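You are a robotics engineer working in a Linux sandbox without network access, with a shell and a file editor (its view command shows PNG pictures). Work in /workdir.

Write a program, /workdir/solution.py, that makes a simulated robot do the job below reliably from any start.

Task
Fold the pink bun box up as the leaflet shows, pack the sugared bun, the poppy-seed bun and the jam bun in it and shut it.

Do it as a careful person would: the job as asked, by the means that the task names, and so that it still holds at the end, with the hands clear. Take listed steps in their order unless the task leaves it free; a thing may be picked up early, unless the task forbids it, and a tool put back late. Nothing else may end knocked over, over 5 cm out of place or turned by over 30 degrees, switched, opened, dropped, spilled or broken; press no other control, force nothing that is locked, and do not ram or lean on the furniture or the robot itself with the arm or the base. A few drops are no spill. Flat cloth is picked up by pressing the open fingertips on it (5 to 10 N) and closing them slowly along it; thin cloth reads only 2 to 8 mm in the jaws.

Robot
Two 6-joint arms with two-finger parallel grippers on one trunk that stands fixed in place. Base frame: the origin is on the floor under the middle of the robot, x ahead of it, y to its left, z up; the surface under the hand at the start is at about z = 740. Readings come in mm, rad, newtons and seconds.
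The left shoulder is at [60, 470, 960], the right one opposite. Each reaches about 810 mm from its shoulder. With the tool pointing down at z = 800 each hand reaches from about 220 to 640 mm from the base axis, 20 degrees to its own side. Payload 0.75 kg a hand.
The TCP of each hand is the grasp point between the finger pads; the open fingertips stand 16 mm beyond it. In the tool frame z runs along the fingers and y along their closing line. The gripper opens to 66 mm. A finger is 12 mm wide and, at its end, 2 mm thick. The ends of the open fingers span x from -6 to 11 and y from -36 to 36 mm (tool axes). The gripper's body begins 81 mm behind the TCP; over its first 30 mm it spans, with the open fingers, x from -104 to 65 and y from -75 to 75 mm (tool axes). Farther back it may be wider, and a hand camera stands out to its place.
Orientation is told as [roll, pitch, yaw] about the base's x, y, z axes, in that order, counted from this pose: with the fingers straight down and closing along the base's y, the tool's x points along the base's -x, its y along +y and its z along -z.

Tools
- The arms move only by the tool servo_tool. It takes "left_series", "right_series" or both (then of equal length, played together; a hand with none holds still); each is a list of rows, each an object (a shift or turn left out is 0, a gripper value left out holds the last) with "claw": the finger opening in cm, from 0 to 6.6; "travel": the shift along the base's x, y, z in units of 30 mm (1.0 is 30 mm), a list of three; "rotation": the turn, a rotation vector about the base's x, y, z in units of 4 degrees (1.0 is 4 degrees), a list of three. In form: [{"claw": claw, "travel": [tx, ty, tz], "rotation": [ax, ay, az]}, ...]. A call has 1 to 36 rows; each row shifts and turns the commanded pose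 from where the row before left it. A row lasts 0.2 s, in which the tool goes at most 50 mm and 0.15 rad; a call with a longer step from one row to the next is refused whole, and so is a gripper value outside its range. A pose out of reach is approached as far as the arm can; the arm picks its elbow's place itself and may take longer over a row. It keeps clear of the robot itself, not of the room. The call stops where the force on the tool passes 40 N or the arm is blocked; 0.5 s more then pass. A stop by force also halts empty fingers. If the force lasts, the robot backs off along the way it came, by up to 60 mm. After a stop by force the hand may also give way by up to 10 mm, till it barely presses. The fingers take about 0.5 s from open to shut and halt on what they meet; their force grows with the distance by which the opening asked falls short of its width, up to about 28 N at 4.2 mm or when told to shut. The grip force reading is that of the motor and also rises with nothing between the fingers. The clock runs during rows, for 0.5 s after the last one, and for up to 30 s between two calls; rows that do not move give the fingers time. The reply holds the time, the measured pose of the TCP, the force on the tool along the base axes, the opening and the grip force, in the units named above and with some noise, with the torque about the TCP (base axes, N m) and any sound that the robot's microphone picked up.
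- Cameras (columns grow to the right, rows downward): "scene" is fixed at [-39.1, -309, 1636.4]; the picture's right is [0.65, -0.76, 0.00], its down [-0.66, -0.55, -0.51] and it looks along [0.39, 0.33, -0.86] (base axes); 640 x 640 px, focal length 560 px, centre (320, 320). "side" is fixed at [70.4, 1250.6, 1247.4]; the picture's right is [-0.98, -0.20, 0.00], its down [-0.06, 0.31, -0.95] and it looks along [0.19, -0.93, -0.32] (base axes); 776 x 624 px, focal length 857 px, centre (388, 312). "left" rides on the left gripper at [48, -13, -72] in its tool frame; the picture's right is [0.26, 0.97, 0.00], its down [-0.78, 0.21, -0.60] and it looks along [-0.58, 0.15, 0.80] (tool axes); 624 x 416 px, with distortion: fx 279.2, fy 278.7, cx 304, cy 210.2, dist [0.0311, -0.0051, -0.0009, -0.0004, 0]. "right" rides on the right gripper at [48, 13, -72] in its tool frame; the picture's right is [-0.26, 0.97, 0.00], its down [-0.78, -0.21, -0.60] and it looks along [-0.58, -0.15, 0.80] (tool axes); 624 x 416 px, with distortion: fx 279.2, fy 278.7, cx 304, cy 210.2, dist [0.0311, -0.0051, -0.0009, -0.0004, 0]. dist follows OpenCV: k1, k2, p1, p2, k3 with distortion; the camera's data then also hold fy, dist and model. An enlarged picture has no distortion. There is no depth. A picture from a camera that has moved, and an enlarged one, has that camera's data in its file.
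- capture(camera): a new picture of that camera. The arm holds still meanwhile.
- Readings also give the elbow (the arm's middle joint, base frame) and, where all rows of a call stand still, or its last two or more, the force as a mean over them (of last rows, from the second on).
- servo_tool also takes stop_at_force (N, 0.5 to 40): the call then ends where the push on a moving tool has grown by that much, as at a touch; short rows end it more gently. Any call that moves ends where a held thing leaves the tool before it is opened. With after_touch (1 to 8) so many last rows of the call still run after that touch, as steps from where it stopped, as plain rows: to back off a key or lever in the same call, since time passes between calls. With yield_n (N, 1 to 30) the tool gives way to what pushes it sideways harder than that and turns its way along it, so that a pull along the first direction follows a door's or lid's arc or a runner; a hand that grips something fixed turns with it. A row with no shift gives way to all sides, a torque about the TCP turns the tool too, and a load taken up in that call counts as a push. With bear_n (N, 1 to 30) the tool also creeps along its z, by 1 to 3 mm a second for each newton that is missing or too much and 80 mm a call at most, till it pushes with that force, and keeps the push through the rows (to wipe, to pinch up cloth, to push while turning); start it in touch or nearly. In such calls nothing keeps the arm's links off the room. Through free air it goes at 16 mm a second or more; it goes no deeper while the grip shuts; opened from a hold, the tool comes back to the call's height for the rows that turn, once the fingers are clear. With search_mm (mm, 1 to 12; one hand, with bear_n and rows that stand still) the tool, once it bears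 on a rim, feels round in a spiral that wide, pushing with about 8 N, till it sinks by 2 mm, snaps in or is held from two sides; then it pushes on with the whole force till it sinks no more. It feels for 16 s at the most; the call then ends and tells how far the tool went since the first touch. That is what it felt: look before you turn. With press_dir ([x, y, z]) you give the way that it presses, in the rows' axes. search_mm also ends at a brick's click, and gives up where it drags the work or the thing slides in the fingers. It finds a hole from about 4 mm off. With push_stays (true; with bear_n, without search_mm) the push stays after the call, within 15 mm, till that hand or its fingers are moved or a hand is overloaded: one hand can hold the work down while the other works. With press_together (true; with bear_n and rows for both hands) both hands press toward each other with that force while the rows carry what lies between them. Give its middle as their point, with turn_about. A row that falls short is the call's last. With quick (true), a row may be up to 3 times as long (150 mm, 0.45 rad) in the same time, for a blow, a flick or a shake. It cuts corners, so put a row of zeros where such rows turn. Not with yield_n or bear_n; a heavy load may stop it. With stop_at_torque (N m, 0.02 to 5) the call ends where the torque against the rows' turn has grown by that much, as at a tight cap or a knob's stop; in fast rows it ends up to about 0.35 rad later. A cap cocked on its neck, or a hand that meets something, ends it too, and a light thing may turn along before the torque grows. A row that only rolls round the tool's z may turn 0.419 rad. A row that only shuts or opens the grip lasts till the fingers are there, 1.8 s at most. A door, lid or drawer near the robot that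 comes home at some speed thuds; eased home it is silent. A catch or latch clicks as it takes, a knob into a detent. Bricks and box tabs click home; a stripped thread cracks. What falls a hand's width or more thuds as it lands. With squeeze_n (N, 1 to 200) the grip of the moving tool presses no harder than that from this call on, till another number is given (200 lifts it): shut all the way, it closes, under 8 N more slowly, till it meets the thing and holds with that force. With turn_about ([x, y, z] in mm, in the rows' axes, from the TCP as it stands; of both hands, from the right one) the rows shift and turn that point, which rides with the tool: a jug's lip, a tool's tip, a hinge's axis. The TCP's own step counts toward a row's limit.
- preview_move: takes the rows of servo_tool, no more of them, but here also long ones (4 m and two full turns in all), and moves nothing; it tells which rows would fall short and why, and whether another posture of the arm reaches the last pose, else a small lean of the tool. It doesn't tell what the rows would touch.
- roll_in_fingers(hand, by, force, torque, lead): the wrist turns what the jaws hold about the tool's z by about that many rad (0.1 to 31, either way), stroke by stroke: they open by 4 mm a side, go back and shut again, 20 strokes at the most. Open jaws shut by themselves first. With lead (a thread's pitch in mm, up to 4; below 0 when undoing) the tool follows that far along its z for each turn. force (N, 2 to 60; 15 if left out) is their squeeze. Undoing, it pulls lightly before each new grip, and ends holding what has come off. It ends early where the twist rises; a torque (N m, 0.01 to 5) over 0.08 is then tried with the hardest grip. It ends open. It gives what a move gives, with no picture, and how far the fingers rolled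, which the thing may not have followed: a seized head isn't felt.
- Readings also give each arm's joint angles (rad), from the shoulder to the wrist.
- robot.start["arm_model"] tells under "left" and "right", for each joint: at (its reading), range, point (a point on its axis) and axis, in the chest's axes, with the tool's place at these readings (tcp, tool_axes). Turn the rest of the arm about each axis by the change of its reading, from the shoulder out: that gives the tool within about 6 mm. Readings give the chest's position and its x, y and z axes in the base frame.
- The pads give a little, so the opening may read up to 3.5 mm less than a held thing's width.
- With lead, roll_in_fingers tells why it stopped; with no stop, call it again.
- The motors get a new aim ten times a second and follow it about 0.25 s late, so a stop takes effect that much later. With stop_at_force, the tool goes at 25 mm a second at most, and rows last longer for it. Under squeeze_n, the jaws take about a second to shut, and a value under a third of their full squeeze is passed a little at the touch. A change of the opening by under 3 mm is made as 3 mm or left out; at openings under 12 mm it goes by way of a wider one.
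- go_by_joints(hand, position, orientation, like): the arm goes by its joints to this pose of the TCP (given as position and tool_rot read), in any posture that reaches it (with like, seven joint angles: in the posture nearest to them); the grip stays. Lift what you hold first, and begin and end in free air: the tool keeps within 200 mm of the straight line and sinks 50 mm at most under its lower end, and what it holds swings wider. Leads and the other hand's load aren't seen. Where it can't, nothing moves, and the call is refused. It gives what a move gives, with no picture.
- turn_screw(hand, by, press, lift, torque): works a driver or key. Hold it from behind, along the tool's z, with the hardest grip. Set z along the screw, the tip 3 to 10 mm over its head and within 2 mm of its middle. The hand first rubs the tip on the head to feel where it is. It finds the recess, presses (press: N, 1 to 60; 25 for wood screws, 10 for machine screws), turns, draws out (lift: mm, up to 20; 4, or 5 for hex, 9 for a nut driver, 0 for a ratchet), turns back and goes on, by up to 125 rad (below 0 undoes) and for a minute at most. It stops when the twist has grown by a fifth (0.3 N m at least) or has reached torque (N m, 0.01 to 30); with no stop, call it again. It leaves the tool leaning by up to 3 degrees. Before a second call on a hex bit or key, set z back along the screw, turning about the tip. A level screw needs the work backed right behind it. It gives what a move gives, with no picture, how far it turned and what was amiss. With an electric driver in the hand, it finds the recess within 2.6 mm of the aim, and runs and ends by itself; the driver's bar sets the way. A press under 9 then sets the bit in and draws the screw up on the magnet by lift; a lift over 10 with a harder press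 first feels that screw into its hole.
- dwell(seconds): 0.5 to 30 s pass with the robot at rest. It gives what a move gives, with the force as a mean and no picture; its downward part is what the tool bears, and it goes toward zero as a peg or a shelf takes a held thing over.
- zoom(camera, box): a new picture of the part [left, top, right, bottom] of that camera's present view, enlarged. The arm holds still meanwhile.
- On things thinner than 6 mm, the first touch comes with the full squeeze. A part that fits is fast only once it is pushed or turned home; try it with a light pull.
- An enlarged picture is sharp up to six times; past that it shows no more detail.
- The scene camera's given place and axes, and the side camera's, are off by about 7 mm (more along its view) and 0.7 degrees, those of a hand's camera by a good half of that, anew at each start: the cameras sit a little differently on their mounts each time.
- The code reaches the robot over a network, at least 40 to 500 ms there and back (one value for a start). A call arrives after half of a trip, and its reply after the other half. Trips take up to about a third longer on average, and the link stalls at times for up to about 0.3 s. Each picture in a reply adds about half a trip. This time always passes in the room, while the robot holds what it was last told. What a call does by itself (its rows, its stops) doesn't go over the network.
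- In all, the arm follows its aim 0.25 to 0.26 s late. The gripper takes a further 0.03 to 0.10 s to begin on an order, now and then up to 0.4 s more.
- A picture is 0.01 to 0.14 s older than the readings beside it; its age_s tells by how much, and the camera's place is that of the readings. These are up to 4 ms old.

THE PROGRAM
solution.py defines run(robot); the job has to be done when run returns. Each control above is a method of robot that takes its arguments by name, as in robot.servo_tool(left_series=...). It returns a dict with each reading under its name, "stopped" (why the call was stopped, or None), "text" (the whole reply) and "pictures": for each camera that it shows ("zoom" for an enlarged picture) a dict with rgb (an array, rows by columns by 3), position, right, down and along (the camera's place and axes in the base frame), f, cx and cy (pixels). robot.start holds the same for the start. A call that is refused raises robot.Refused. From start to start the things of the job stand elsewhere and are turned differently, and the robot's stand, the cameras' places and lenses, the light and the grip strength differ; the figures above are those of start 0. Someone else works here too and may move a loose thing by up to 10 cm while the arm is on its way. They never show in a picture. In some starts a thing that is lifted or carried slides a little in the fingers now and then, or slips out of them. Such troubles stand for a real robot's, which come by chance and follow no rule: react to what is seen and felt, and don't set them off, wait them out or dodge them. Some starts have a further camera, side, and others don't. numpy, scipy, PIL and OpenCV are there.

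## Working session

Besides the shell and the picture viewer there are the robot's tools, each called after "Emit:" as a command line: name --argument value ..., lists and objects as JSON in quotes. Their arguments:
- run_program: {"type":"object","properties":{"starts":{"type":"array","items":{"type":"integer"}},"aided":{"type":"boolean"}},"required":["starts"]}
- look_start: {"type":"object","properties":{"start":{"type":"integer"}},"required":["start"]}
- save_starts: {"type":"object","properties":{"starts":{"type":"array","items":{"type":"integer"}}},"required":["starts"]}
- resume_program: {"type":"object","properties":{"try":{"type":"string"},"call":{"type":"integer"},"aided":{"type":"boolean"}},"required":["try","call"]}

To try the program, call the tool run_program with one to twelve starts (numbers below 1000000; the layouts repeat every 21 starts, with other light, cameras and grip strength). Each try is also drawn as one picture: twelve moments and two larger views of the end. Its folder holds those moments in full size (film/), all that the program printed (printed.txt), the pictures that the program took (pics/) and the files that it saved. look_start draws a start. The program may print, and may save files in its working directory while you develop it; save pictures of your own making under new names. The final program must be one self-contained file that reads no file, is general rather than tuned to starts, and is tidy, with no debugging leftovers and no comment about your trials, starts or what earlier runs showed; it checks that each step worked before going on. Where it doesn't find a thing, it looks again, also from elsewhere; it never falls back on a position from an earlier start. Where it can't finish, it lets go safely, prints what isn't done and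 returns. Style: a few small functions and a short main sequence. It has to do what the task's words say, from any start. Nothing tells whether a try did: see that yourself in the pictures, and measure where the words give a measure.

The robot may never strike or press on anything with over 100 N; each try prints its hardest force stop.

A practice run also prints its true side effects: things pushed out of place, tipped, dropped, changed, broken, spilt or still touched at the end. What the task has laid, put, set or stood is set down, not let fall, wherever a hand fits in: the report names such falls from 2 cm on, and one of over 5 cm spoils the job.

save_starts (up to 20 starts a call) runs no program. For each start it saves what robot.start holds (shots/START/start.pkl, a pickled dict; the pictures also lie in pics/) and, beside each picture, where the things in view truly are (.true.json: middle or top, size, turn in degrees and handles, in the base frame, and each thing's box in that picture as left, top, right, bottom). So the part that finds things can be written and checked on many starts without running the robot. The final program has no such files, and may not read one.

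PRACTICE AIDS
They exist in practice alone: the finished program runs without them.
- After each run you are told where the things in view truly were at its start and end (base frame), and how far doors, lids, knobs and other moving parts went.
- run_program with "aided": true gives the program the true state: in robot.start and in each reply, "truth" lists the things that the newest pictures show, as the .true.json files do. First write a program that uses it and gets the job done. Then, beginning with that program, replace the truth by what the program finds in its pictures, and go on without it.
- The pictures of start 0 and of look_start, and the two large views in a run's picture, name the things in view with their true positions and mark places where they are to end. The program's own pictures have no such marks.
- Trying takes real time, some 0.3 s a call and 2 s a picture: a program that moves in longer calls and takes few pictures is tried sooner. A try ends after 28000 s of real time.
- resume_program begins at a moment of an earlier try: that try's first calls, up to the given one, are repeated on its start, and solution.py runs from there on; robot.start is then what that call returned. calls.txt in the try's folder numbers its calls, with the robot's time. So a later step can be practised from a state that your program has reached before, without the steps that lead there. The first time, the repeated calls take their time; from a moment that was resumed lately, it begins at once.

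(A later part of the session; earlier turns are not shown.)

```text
truly, at the end (base frame, mm): pink bun box middle [281.0, 60.0, 741.0], turned -56.0 degrees; sugared bun middle [431.0, -313.0, 762.0], turned 52.0 degrees; pink bun box inside top [284.0, 62.0, 742.0], turned -56.0 degrees; poppy-seed bun middle [498.0, -365.0, 762.0], turned 122.0 degrees; jam bun middle [565.0, -417.0, 762.0], turned -168.0 degrees; checked towel middle [319.0, 472.0, 760.0], its own corners [[289.0, 541.0, 741.0], [413.0, 491.0, 741.0], [435.0, 397.0, 741.0], [216.0, 452.0, 742.0]], 22% lying open; pink bun box left lid wing middle [354.0, 255.0, 741.0], turned to 0.0 degrees (shut 90.0, open 0.0); pink bun box left back ear middle [279.0, 212.0, 741.0], turned to 0.0 degrees (shut 90.0, open 0.0); pink bun box left inner wall middle [168.0, 229.0, 741.0], turned to 0.0 degrees (shut 90.0, open 0.0); pink bun box left wall top middle [186.0, 201.0, 741.0], turned to 0.0 degrees (shut 90.0, open 0.0); bun platter middle [498.0, -365.0, 745.0], turned -128.0 degrees; pink bun box left outer wall middle [204.0, 174.0, 741.0], turned to -0.0 degrees (shut 90.0, open 0.0); kefir jar lid middle [370.0, -632.0, 747.0], turned 90.0 degrees; pink bun box lid middle [420.0, 154.0, 741.0], turned to -0.0 degrees (shut 90.0, open 0.0); kefir jar lid middle [452.0, -632.0, 747.0], turned 90.0 degrees; pink bun box tuck flap middle [487.0, 199.0, 741.0], turned to -0.0 degrees (shut 90.0, open 0.0)
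truly, parts that move: pink bun box front wall turns from 90 (shut) to 0 (open) degrees: 0 at the start, 0 to 0 on the way, 0 at the end; pink bun box right outer wall turns from 90 (shut) to 0 (open) degrees: -0 at the start, -0 to -0 on the way, -0 at the end; pink bun box back wall turns from 90 (shut) to 0 (open) degrees: -0 at the start, -0 to -0 on the way, -0 at the end; pink bun box right front ear turns from 90 (shut) to 0 (open) degrees: -0 at the start, -0 to -0 on the way, -0 at the end; pink bun box right wall top turns from 90 (shut) to 0 (open) degrees: 0 at the start, 0 to 0 on the way, 0 at the end; pink bun box right back ear turns from 90 (shut) to 0 (open) degrees: 0 at the start, 0 to 0 on the way, 0 at the end; pink bun box right inner wall turns from 90 (shut) to 0 (open) degrees: 0 at the start, 0 to 0 on the way, 0 at the end; pink bun box left outer wall turns from 90 (shut) to 0 (open) degrees: -0 at the start, -0 to -0 on the way, -0 at the end

start 139: the program ran to its end; ended at 1626 s after 755 calls; force stops 0; side effects: none; picture: runs/093_start139/film.png
truly, at the start (base frame, mm): pink bun box middle [340.0, 68.0, 741.0], turned -75.0 degrees; sugared bun middle [525.0, -277.0, 762.0], turned -173.0 degrees; pink bun box inside top [344.0, 69.0, 742.0], turned -75.0 degrees; poppy-seed bun middle [515.0, -193.0, 762.0], turned -103.0 degrees; jam bun middle [504.0, -109.0, 762.0], turned -33.0 degrees; pink bun box back wall middle [422.0, 90.0, 741.0], turned to -0.0 degrees (shut 90.0, open 0.0); pink bun box front wall middle [259.0, 46.0, 741.0], turned to 0.0 degrees (shut 90.0, open 0.0); pink bun box left outer wall middle [305.0, 200.0, 741.0], turned to -0.0 degrees (shut 90.0, open 0.0); pink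 bun box left back ear middle [387.0, 212.0, 741.0], turned to 0.0 degrees (shut 90.0, open 0.0); pink bun box left front ear middle [227.0, 169.0, 741.0], turned to -0.0 degrees (shut 90.0, open 0.0); pink bun box left wall top middle [296.0, 232.0, 741.0], turned to 0.0 degrees (shut 90.0, open 0.0); pink bun box lid middle [502.0, 112.0, 741.0], turned to -0.0 degrees (shut 90.0, open 0.0); pink bun box left inner wall middle [287.0, 264.0, 741.0], turned to 0.0 degrees (shut 90.0, open 0.0); pink bun box right outer wall middle [376.0, -64.0, 741.0], turned to -0.0 degrees (shut 90.0, open 0.0); pink bun box right back ear middle [453.0, -33.0, 741.0], turned to 0.0 degrees (shut 90.0, open 0.0); pink bun box left lid wing middle [472.0, 229.0, 741.0], turned to 0.0 degrees (shut 90.0, open 0.0)
truly, at the end (base frame, mm): pink bun box middle [351.0, 61.0, 741.0], turned -96.0 degrees; sugared bun middle [375.0, 118.0, 754.0], turned -122.0 degrees; pink bun box inside top [355.0, 61.0, 742.0], turned -96.0 degrees; poppy-seed bun middle [364.0, 1.0, 754.0], turned -110.0 degrees; jam bun middle [351.0, 62.0, 754.0], turned -56.0 degrees; checked towel middle [369.0, 572.0, 760.0], its own corners [[339.0, 641.0, 741.0], [463.0, 591.0, 741.0], [485.0, 497.0, 741.0], [266.0, 552.0, 742.0]], 22% lying open; pink bun box left wall top middle [362.0, 165.0, 803.0], turned to 86.1 degrees (shut 90.0, open 0.0); kefir jar lid middle [420.0, -532.0, 747.0], turned 90.0 degrees; pink bun box left front ear middle [332.0, 168.0, 771.0], turned to 89.5 degrees (shut 90.0, open 0.0); pink bun box left outer wall middle [362.0, 167.0, 772.0], turned to 89.6 degrees (shut 90.0, open 0.0); pink bun box left inner wall middle [362.0, 162.0, 773.0], turned to 93.3 degrees (shut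 90.0, open 0.0); pink bun box left lid wing middle [361.0, 155.0, 778.0], turned to 98.2 degrees (shut 90.0, open 0.0); pink bun box left back ear middle [391.0, 161.0, 770.0], turned to 89.5 degrees (shut 90.0, open 0.0); kefir jar lid middle [420.0, -610.0, 747.0], turned 90.0 degrees; kefir jar lid middle [502.0, -532.0, 747.0], turned 90.0 degrees; pink bun box lid middle [351.0, 61.0, 801.0], turned to 91.2 degrees (shut 90.0, open 0.0)
truly, parts that move: pink bun box back wall turns from 90 (shut) to 0 (open) degrees: -0 at the start, -0.2 to 91.2 on the way, 91.1 at the end; pink bun box front wall turns from 90 (shut) to 0 (open) degrees: 0 at the start, 0 to 149.5 on the way, 89.3 at the end; pink bun box left outer wall turns from 90 (shut) to 0 (open) degrees: -0 at the start, -0.7 to 90.5 on the way, 89.6 at the end; pink bun box left back ear turns from 90 (shut) to 0 (open) degrees: 0 at the start, 0 to 166.5 on the way, 89.5 at the end; pink bun box left front ear turns from 90 (shut) to 0 (open) degrees: -0 at the start, -27.7 to 172 on the way, 89.5 at the end; pink bun box left wall top turns from 90 (shut) to 0 (open) degrees: 0 at the start, -0.1 to 87.7 on the way, 86.1 at the end; pink bun box lid turns from 90 (shut) to 0 (open) degrees: -0 at the start, -4.6 to 91.2 on the way, 91.2 at the end; pink bun box left inner wall turns from 90 (shut) to 0 (open) degrees: 0 at the start, -0.1 to 155.7 on the way, 93.3 at the end

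start 140: the program ran to its end; ended at 1417 s after 830 calls; force stops 0; side effects: none; picture: runs/093_start140/film.png
truly, at the start (base frame, mm): pink bun box middle [319.0, 96.0, 741.0], turned -82.0 degrees; sugared bun middle [524.0, -184.0, 762.0], turned 21.0 degrees; pink bun box inside top [323.0, 96.0, 742.0], turned -82.0 degrees; poppy-seed bun middle [554.0, -263.0, 762.0], turned 91.0 degrees; jam bun middle [584.0, -342.0, 762.0], turned 161.0 degrees; pink bun box back wall middle [402.0, 108.0, 741.0], turned to -0.0 degrees (shut 90.0, open 0.0); pink bun box front wall middle [235.0, 84.0, 741.0], turned to 0.0 degrees (shut 90.0, open 0.0); pink bun box left outer wall middle [299.0, 232.0, 741.0], turned to -0.0 degrees (shut 90.0, open 0.0); pink bun box left back ear middle [383.0, 233.0, 741.0], turned to 0.0 degrees (shut 90.0, open 0.0); pink bun box right outer wall middle [338.0, -40.0, 741.0], turned to -0.0 degrees (shut 90.0, open 0.0); pink bun box lid middle [485.0, 119.0, 741.0], turned to -0.0 degrees (shut 90.0, open 0.0); pink bun box right back ear middle [418.0, -18.0, 741.0], turned to 0.0 degrees (shut 90.0, open 0.0); pink bun box left front ear middle [219.0, 210.0, 741.0], turned to -0.0 degrees (shut 90.0, open 0.0); pink bun box left wall top middle [295.0, 264.0, 741.0], turned to 0.0 degrees (shut 90.0, open 0.0); pink bun box right front ear middle [254.0, -41.0, 741.0], turned to -0.0 degrees (shut 90.0, open 0.0); pink bun box right wall top middle [342.0, -73.0, 741.0], turned to 0.0 degrees (shut 90.0, open 0.0)
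truly, at the end (base frame, mm): pink bun box middle [345.0, 45.0, 741.0], turned -94.0 degrees; sugared bun middle [367.0, 104.0, 754.0], turned 14.0 degrees; pink bun box inside top [349.0, 45.0, 742.0], turned -94.0 degrees; poppy-seed bun middle [357.0, -13.0, 754.0], turned 71.0 degrees; jam bun middle [346.0, 50.0, 754.0], turned 152.0 degrees; checked towel middle [369.0, 522.0, 760.0], its own corners [[339.0, 591.0, 741.0], [463.0, 541.0, 741.0], [487.0, 447.0, 741.0], [266.0, 502.0, 742.0]], 23% lying open; pink bun box left wall top middle [352.0, 149.0, 803.0], turned to 85.3 degrees (shut 90.0, open 0.0); pink bun box left front ear middle [321.0, 150.0, 771.0], turned to 89.5 degrees (shut 90.0, open 0.0); kefir jar lid middle [420.0, -582.0, 747.0], turned 90.0 degrees; pink bun box left outer wall middle [352.0, 151.0, 772.0], turned to 89.6 degrees (shut 90.0, open 0.0); pink bun box left inner wall middle [351.0, 146.0, 773.0], turned to 94.0 degrees (shut 90.0, open 0.0); pink bun box left lid wing middle [351.0, 139.0, 778.0], turned to 97.4 degrees (shut 90.0, open 0.0); pink bun box left back ear middle [381.0, 146.0, 770.0], turned to 89.5 degrees (shut 90.0, open 0.0); kefir jar lid middle [502.0, -582.0, 747.0], turned 90.0 degrees; kefir jar lid middle [420.0, -660.0, 747.0], turned 90.0 degrees; pink bun box right wall top middle [338.0, -58.0, 803.0], turned to 86.2 degrees (shut 90.0, open 0.0)
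truly, parts that move: pink bun box back wall turns from 90 (shut) to 0 (open) degrees: -0 at the start, -0.2 to 91.2 on the way, 91.2 at the end; pink bun box front wall turns from 90 (shut) to 0 (open) degrees: 0 at the start, 0 to 149.4 on the way, 89.2 at the end; pink bun box left outer wall turns from 90 (shut) to 0 (open) degrees: -0 at the start, -0.2 to 90.4 on the way, 89.6 at the end; pink bun box left back ear turns from 90 (shut) to 0 (open) degrees: 0 at the start, 0 to 165.7 on the way, 89.5 at the end; pink bun box right outer wall turns from 90 (shut) to 0 (open) degrees: -0 at the start, -0.2 to 90.4 on the way, 89.6 at the end; pink bun box lid turns from 90 (shut) to 0 (open) degrees: -0 at the start, -4.5 to 91.1 on the way, 91.1 at the end; pink bun box right back ear turns from 90 (shut) to 0 (open) degrees: 0 at the start, 0 to 172 on the way, 89.5 at the end; pink bun box left front ear turns from 90 (shut) to 0 (open) degrees: -0 at the start, -27.7 to 170.4 on the way, 89.5 at the end

start 141: the program ran to its end; ended at 1496 s after 878 calls; force stops 0; side effects: none; picture: runs/093_start141/film.png
truly, at the start (base frame, mm): pink bun box middle [352.0, 149.0, 741.0], turned -66.0 degrees; sugared bun middle [440.0, -178.0, 762.0], turned -62.0 degrees; pink bun box inside top [356.0, 150.0, 742.0], turned -66.0 degrees; poppy-seed bun middle [365.0, -217.0, 762.0], turned 8.0 degrees; jam bun middle [289.0, -256.0, 762.0], turned 78.0 degrees; pink bun box front wall middle [275.0, 115.0, 741.0], turned to 0.0 degrees (shut 90.0, open 0.0); pink bun box right front ear middle [327.0, -1.0, 741.0], turned to -0.0 degrees (shut 90.0, open 0.0); bun platter middle [365.0, -217.0, 745.0], turned 118.0 degrees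; pink bun box right outer wall middle [407.0, 23.0, 741.0], turned to -0.0 degrees (shut 90.0, open 0.0); pink bun box left front ear middle [226.0, 232.0, 741.0], turned to -0.0 degrees (shut 90.0, open 0.0); pink bun box right wall top middle [420.0, -7.0, 741.0], turned to 0.0 degrees (shut 90.0, open 0.0); pink bun box back wall middle [430.0, 182.0, 741.0], turned to -0.0 degrees (shut 90.0, open 0.0); pink bun box left outer wall middle [298.0, 274.0, 741.0], turned to -0.0 degrees (shut 90.0, open 0.0); pink bun box right inner wall middle [434.0, -38.0, 741.0], turned to 0.0 degrees (shut 90.0, open 0.0); pink bun box right back ear middle [479.0, 65.0, 741.0], turned to 0.0 degrees (shut 90.0, open 0.0); pink bun box left wall top middle [284.0, 305.0, 741.0], turned to 0.0 degrees (shut 90.0, open 0.0)
truly, at the end (base frame, mm): pink bun box middle [317.0, 12.0, 741.0], turned -103.0 degrees; sugared bun middle [440.0, -178.0, 762.0], turned -62.0 degrees; pink bun box inside top [321.0, 11.0, 742.0], turned -103.0 degrees; poppy-seed bun middle [365.0, -217.0, 762.0], turned 8.0 degrees; jam bun middle [289.0, -256.0, 762.0], turned 78.0 degrees; kefir jar lid middle [420.0, -482.0, 747.0], turned 90.0 degrees; pink bun box right lid wing middle [352.0, -120.0, 856.0], turned to 0.1 degrees (shut 90.0, open 0.0); pink bun box left wall top middle [349.0, 155.0, 791.0], turned to 35.8 degrees (shut 90.0, open 0.0); pink bun box left lid wing middle [406.0, 116.0, 856.0], turned to 0.2 degrees (shut 90.0, open 0.0); bun platter middle [365.0, -217.0, 745.0], turned 118.0 degrees; kefir jar lid middle [420.0, -560.0, 747.0], turned 90.0 degrees; pink bun box left inner wall middle [343.0, 126.0, 802.0], turned to 78.0 degrees (shut 90.0, open 0.0); checked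 towel middle [369.0, 622.0, 760.0], its own corners [[339.0, 691.0, 741.0], [463.0, 641.0, 741.0], [485.0, 547.0, 741.0], [266.0, 602.0, 742.0]], 22% lying open; kefir jar lid middle [502.0, -482.0, 747.0], turned 90.0 degrees; pink bun box left outer wall middle [345.0, 135.0, 765.0], turned to 49.5 degrees (shut 90.0, open 0.0); pink bun box left front ear middle [309.0, 120.0, 771.0], turned to 89.2 degrees (shut 90.0, open 0.0)
truly, parts that move: pink bun box front wall turns from 90 (shut) to 0 (open) degrees: 0 at the start, 0 to 148.5 on the way, 88 at the end; pink bun box right front ear turns from 90 (shut) to 0 (open) degrees: -0 at the start, -24.2 to 171.3 on the way, 89.5 at the end; pink bun box right outer wall turns from 90 (shut) to 0 (open) degrees: -0 at the start, -0.1 to 90.5 on the way, 89.6 at the end; pink bun box left front ear turns from 90 (shut) to 0 (open) degrees: -0 at the start, -25.4 to 172 on the way, 89.2 at the end; pink bun box right wall top turns from 90 (shut) to 0 (open) degrees: 0 at the start, -1.1 to 94.2 on the way, 93.9 at the end; pink bun box back wall turns from 90 (shut) to 0 (open) degrees: -0 at the start, -0.1 to 89.6 on the way, 85.4 at the end; pink bun box left outer wall turns from 90 (shut) to 0 (open) degrees: -0 at the start, -0.4 to 90.4 on the way, 49.5 at the end; pink bun box right inner wall turns from 90 (shut) to 0 (open) degrees: 0 at the start, -0.5 to 155.8 on the way, 86.5 at the end

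start 142: the program ran to its end; ended at 619 s after 385 calls; force stops 0; side effects: none; picture: runs/093_start142/film.png
truly, at the start (base frame, mm): pink bun box middle [273.0, 157.0, 741.0], turned -74.0 degrees; sugared bun middle [449.0, -291.0, 762.0], turned 157.0 degrees; pink bun box inside top [277.0, 158.0, 742.0], turned -74.0 degrees; poppy-seed bun middle [483.0, -213.0, 762.0], turned -133.0 degrees; jam bun middle [517.0, -135.0, 762.0], turned -63.0 degrees; pink bun box back wall middle [355.0, 179.0, 741.0], turned to -0.0 degrees (shut 90.0, open 0.0); pink bun box lid middle [435.0, 202.0, 741.0], turned to -0.0 degrees (shut 90.0, open 0.0); pink bun box right back ear middle [387.0, 57.0, 741.0], turned to 0.0 degrees (shut 90.0, open 0.0); pink bun box right lid wing middle [468.0, 86.0, 741.0], turned to 0.0 degrees (shut 90.0, open 0.0); pink bun box tuck flap middle [512.0, 223.0, 741.0], turned to -0.0 degrees (shut 90.0, open 0.0); pink bun box left back ear middle [319.0, 301.0, 741.0], turned to 0.0 degrees (shut 90.0, open 0.0); pink bun box left lid wing middle [403.0, 318.0, 741.0], turned to 0.0 degrees (shut 90.0, open 0.0); pink bun box right outer wall middle [310.0, 25.0, 741.0], turned to -0.0 degrees (shut 90.0, open 0.0); pink bun box right wall top middle [319.0, -7.0, 741.0], turned to 0.0 degrees (shut 90.0, open 0.0); pink bun box left outer wall middle [236.0, 289.0, 741.0], turned to -0.0 degrees (shut 90.0, open 0.0); pink bun box front wall middle [192.0, 134.0, 741.0], turned to 0.0 degrees (shut 90.0, open 0.0)
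truly, at the end (base frame, mm): pink bun box middle [327.0, 188.0, 768.0], turned -83.0 degrees; sugared bun middle [449.0, -291.0, 762.0], turned 157.0 degrees; pink bun box inside top [331.0, 188.0, 767.0], turned -83.0 degrees; poppy-seed bun middle [483.0, -213.0, 762.0], turned -133.0 degrees; jam bun middle [517.0, -135.0, 762.0], turned -63.0 degrees; pink bun box left front ear middle [273.0, 309.0, 825.0], turned to -12.5 degrees (shut 90.0, open 0.0); pink bun box left inner wall middle [304.0, 390.0, 769.0], turned to -0.0 degrees (shut 90.0, open 0.0); pink bun box left wall top middle [308.0, 357.0, 769.0], turned to -0.0 degrees (shut 90.0, open 0.0); pink bun box left outer wall middle [312.0, 324.0, 768.0], turned to 0.3 degrees (shut 90.0, open 0.0); pink bun box front wall middle [292.0, 184.0, 824.0], turned to 80.0 degrees (shut 90.0, open 0.0); pink bun box left back ear middle [390.0, 300.0, 765.0], turned to 88.5 degrees (shut 90.0, open 0.0); kefir jar lid middle [370.0, -532.0, 747.0], turned 90.0 degrees; checked towel middle [319.0, 572.0, 760.0], its own corners [[289.0, 641.0, 741.0], [413.0, 591.0, 741.0], [435.0, 497.0, 741.0], [216.0, 552.0, 742.0]], 22% lying open; kefir jar lid middle [452.0, -532.0, 747.0], turned 90.0 degrees; pink bun box left lid wing middle [474.0, 326.0, 741.0], turned to 0.3 degrees (shut 90.0, open 0.0); kefir jar lid middle [370.0, -610.0, 747.0], turned 90.0 degrees
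truly, parts that move: pink bun box back wall turns from 90 (shut) to 0 (open) degrees: -0 at the start, -0.1 to 83.9 on the way, 31.1 at the end; pink bun box lid turns from 90 (shut) to 0 (open) degrees: -0 at the start, -0.7 to 0.1 on the way, -0.7 at the end; pink bun box right back ear turns from 90 (shut) to 0 (open) degrees: 0 at the start, 0 to 164.8 on the way, 91.1 at the end; pink bun box right lid wing turns from 90 (shut) to 0 (open) degrees: 0 at the start, 0 to 0.4 on the way, 0.3 at the end; pink bun box tuck flap turns from 90 (shut) to 0 (open) degrees: -0 at the start, -0 to -0 on the way, 0 at the end; pink bun box left back ear turns from 90 (shut) to 0 (open) degrees: 0 at the start, 0 to 164.4 on the way, 88.5 at the end; pink bun box left lid wing turns from 90 (shut) to 0 (open) degrees: 0 at the start, 0 to 0.3 on the way, 0.3 at the end; pink bun box right outer wall turns from 90 (shut) to 0 (open) degrees: -0 at the start, -0.2 to 80.5 on the way, 31.5 at the end

start 144: the program ran to its end; ended at 1504 s after 872 calls; force stops 1, the hardest at 40 N; side effects: none; picture: runs/093_start144/film.png
truly, at the start (base frame, mm): pink bun box middle [386.0, 114.0, 741.0], turned -123.0 degrees; sugared bun middle [573.0, -300.0, 762.0], turned -127.0 degrees; pink bun box inside top [390.0, 112.0, 742.0], turned -123.0 degrees; poppy-seed bun middle [505.0, -249.0, 762.0], turned -57.0 degrees; jam bun middle [436.0, -199.0, 762.0], turned 13.0 degrees; bun platter middle [505.0, -249.0, 745.0], turned 53.0 degrees; pink bun box front wall middle [316.0, 160.0, 741.0], turned to 0.0 degrees (shut 90.0, open 0.0); pink bun box right outer wall middle [313.0, -1.0, 741.0], turned to -0.0 degrees (shut 90.0, open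 0.0); pink bun box right front ear middle [248.0, 52.0, 741.0], turned to -0.0 degrees (shut 90.0, open 0.0); pink bun box back wall middle [458.0, 69.0, 741.0], turned to -0.0 degrees (shut 90.0, open 0.0); pink bun box right wall top middle [295.0, -29.0, 741.0], turned to 0.0 degrees (shut 90.0, open 0.0); pink bun box right back ear middle [388.0, -37.0, 741.0], turned to 0.0 degrees (shut 90.0, open 0.0); pink bun box right inner wall middle [277.0, -57.0, 741.0], turned to 0.0 degrees (shut 90.0, open 0.0); pink bun box left front ear middle [385.0, 266.0, 741.0], turned to -0.0 degrees (shut 90.0, open 0.0); pink bun box left outer wall middle [460.0, 230.0, 741.0], turned to -0.0 degrees (shut 90.0, open 0.0); pink bun box right lid wing middle [464.0, -78.0, 741.0], turned to 0.0 degrees (shut 90.0, open 0.0)
truly, at the end (base frame, mm): pink bun box middle [352.0, 57.0, 741.0], turned -96.0 degrees; sugared bun middle [378.0, 114.0, 754.0], turned -123.0 degrees; pink bun box inside top [356.0, 57.0, 742.0], turned -96.0 degrees; poppy-seed bun middle [365.0, -4.0, 754.0], turned -66.0 degrees; jam bun middle [356.0, 55.0, 754.0], turned 7.0 degrees; checked towel middle [369.0, 521.0, 760.0], its own corners [[339.0, 591.0, 741.0], [463.0, 541.0, 741.0], [490.0, 450.0, 741.0], [266.0, 502.0, 742.0]], 23% lying open; pink bun box left wall top middle [362.0, 161.0, 803.0], turned to 85.7 degrees (shut 90.0, open 0.0); pink bun box left front ear middle [332.0, 164.0, 771.0], turned to 89.5 degrees (shut 90.0, open 0.0); pink bun box left outer wall middle [362.0, 163.0, 772.0], turned to 89.6 degrees (shut 90.0, open 0.0); kefir jar lid middle [420.0, -582.0, 747.0], turned 90.0 degrees; pink bun box left inner wall middle [362.0, 158.0, 773.0], turned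 to 93.6 degrees (shut 90.0, open 0.0); pink bun box left lid wing middle [361.0, 151.0, 778.0], turned to 98.2 degrees (shut 90.0, open 0.0); pink bun box left back ear middle [391.0, 158.0, 770.0], turned to 89.5 degrees (shut 90.0, open 0.0); bun platter middle [505.0, -249.0, 745.0], turned 53.0 degrees; kefir jar lid middle [502.0, -582.0, 747.0], turned 90.0 degrees; kefir jar lid middle [420.0, -660.0, 747.0], turned 90.0 degrees
truly, parts that move: pink bun box front wall turns from 90 (shut) to 0 (open) degrees: 0 at the start, 0 to 149.2 on the way, 89.4 at the end; pink bun box right outer wall turns from 90 (shut) to 0 (open) degrees: -0 at the start, -0.2 to 90.4 on the way, 89.6 at the end; pink bun box right front ear turns from 90 (shut) to 0 (open) degrees: -0 at the start, -26.1 to 171.7 on the way, 89.5 at the end; pink bun box back wall turns from 90 (shut) to 0 (open) degrees: -0 at the start, -0.2 to 91.2 on the way, 91 at the end; pink bun box right wall top turns from 90 (shut) to 0 (open) degrees: 0 at the start, -0.6 to 96.1 on the way, 89.1 at the end; pink bun box right back ear turns from 90 (shut) to 0 (open) degrees: 0 at the start, 0 to 169.2 on the way, 89.5 at the end; pink bun box right inner wall turns from 90 (shut) to 0 (open) degrees: 0 at the start, -0.3 to 156.1 on the way, 90.3 at the end; pink bun box left front ear turns from 90 (shut) to 0 (open) degrees: -0 at the start, -27.6 to 172 on the way, 89.5 at the end

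start 146: the program ran to its end; ended at 1408 s after 830 calls; force stops 0; side effects: none; picture: runs/093_start146/film.png
truly, at the start (base frame, mm): pink bun box middle [344.0, 169.0, 741.0], turned -115.0 degrees; sugared bun middle [555.0, -178.0, 762.0], turned -34.0 degrees; pink bun box inside top [348.0, 167.0, 742.0], turned -115.0 degrees; poppy-seed bun middle [507.0, -249.0, 762.0], turned 36.0 degrees; jam bun middle [460.0, -319.0, 762.0], turned 106.0 degrees; pink bun box right outer wall middle [287.0, 45.0, 741.0], turned to -0.0 degrees (shut 90.0, open 0.0); bun platter middle [507.0, -249.0, 745.0], turned 146.0 degrees; pink bun box back wall middle [421.0, 134.0, 741.0], turned to -0.0 degrees (shut 90.0, open 0.0); pink bun box right back ear middle [366.0, 19.0, 741.0], turned to 0.0 degrees (shut 90.0, open 0.0); pink bun box front wall middle [268.0, 204.0, 741.0], turned to 0.0 degrees (shut 90.0, open 0.0); pink bun box right wall top middle [273.0, 14.0, 741.0], turned to 0.0 degrees (shut 90.0, open 0.0); pink bun box right front ear middle [216.0, 88.0, 741.0], turned to -0.0 degrees (shut 90.0, open 0.0); pink bun box right inner wall middle [259.0, -15.0, 741.0], turned to 0.0 degrees (shut 90.0, open 0.0); pink bun box lid middle [497.0, 99.0, 741.0], turned to -0.0 degrees (shut 90.0, open 0.0); pink bun box right lid wing middle [447.0, -11.0, 741.0], turned to 0.0 degrees (shut 90.0, open 0.0); pink bun box left outer wall middle [402.0, 293.0, 741.0], turned to -0.0 degrees (shut 90.0, open 0.0)
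truly, at the end (base frame, mm): pink bun box middle [349.0, 47.0, 741.0], turned -94.0 degrees; sugared bun middle [369.0, 105.0, 754.0], turned -59.0 degrees; pink bun box inside top [353.0, 47.0, 742.0], turned -94.0 degrees; poppy-seed bun middle [362.0, -13.0, 754.0], turned 12.0 degrees; jam bun middle [351.0, 46.0, 754.0], turned 98.0 degrees; kefir jar lid middle [370.0, -532.0, 747.0], turned 90.0 degrees; checked towel middle [319.0, 572.0, 760.0], its own corners [[288.0, 641.0, 741.0], [412.0, 592.0, 741.0], [434.0, 497.0, 741.0], [216.0, 552.0, 742.0]], 22% lying open; pink bun box left wall top middle [356.0, 151.0, 803.0], turned to 86.6 degrees (shut 90.0, open 0.0); kefir jar lid middle [452.0, -532.0, 747.0], turned 90.0 degrees; kefir jar lid middle [370.0, -610.0, 747.0], turned 90.0 degrees; pink bun box left front ear middle [326.0, 153.0, 771.0], turned to 89.5 degrees (shut 90.0, open 0.0); pink bun box left outer wall middle [356.0, 153.0, 772.0], turned to 89.6 degrees (shut 90.0, open 0.0); pink bun box left inner wall middle [356.0, 148.0, 773.0], turned to 92.7 degrees (shut 90.0, open 0.0); pink bun box left lid wing middle [355.0, 142.0, 778.0], turned to 96.0 degrees (shut 90.0, open 0.0); pink bun box left back ear middle [385.0, 149.0, 770.0], turned to 89.5 degrees (shut 90.0, open 0.0); kefir jar lid middle [452.0, -610.0, 747.0], turned 90.0 degrees
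truly, parts that move: pink bun box right outer wall turns from 90 (shut) to 0 (open) degrees: -0 at the start, -0.5 to 90.4 on the way, 89.6 at the end; pink bun box back wall turns from 90 (shut) to 0 (open) degrees: -0 at the start, -0.2 to 91.2 on the way, 91.1 at the end; pink bun box right back ear turns from 90 (shut) to 0 (open) degrees: 0 at the start, 0 to 172 on the way, 89.5 at the end; pink bun box front wall turns from 90 (shut) to 0 (open) degrees: 0 at the start, 0 to 145.2 on the way, 89.2 at the end; pink bun box right wall top turns from 90 (shut) to 0 (open) degrees: 0 at the start, -0.6 to 91.8 on the way, 90.4 at the end; pink bun box right front ear turns from 90 (shut) to 0 (open) degrees: -0 at the start, -21.1 to 170 on the way, 89.5 at the end; pink bun box right inner wall turns from 90 (shut) to 0 (open) degrees: 0 at the start, -0.2 to 155.7 on the way, 88.9 at the end; pink bun box lid turns from 90 (shut) to 0 (open) degrees: -0 at the start, -4.9 to 91.1 on the way, 91.1 at the end
```

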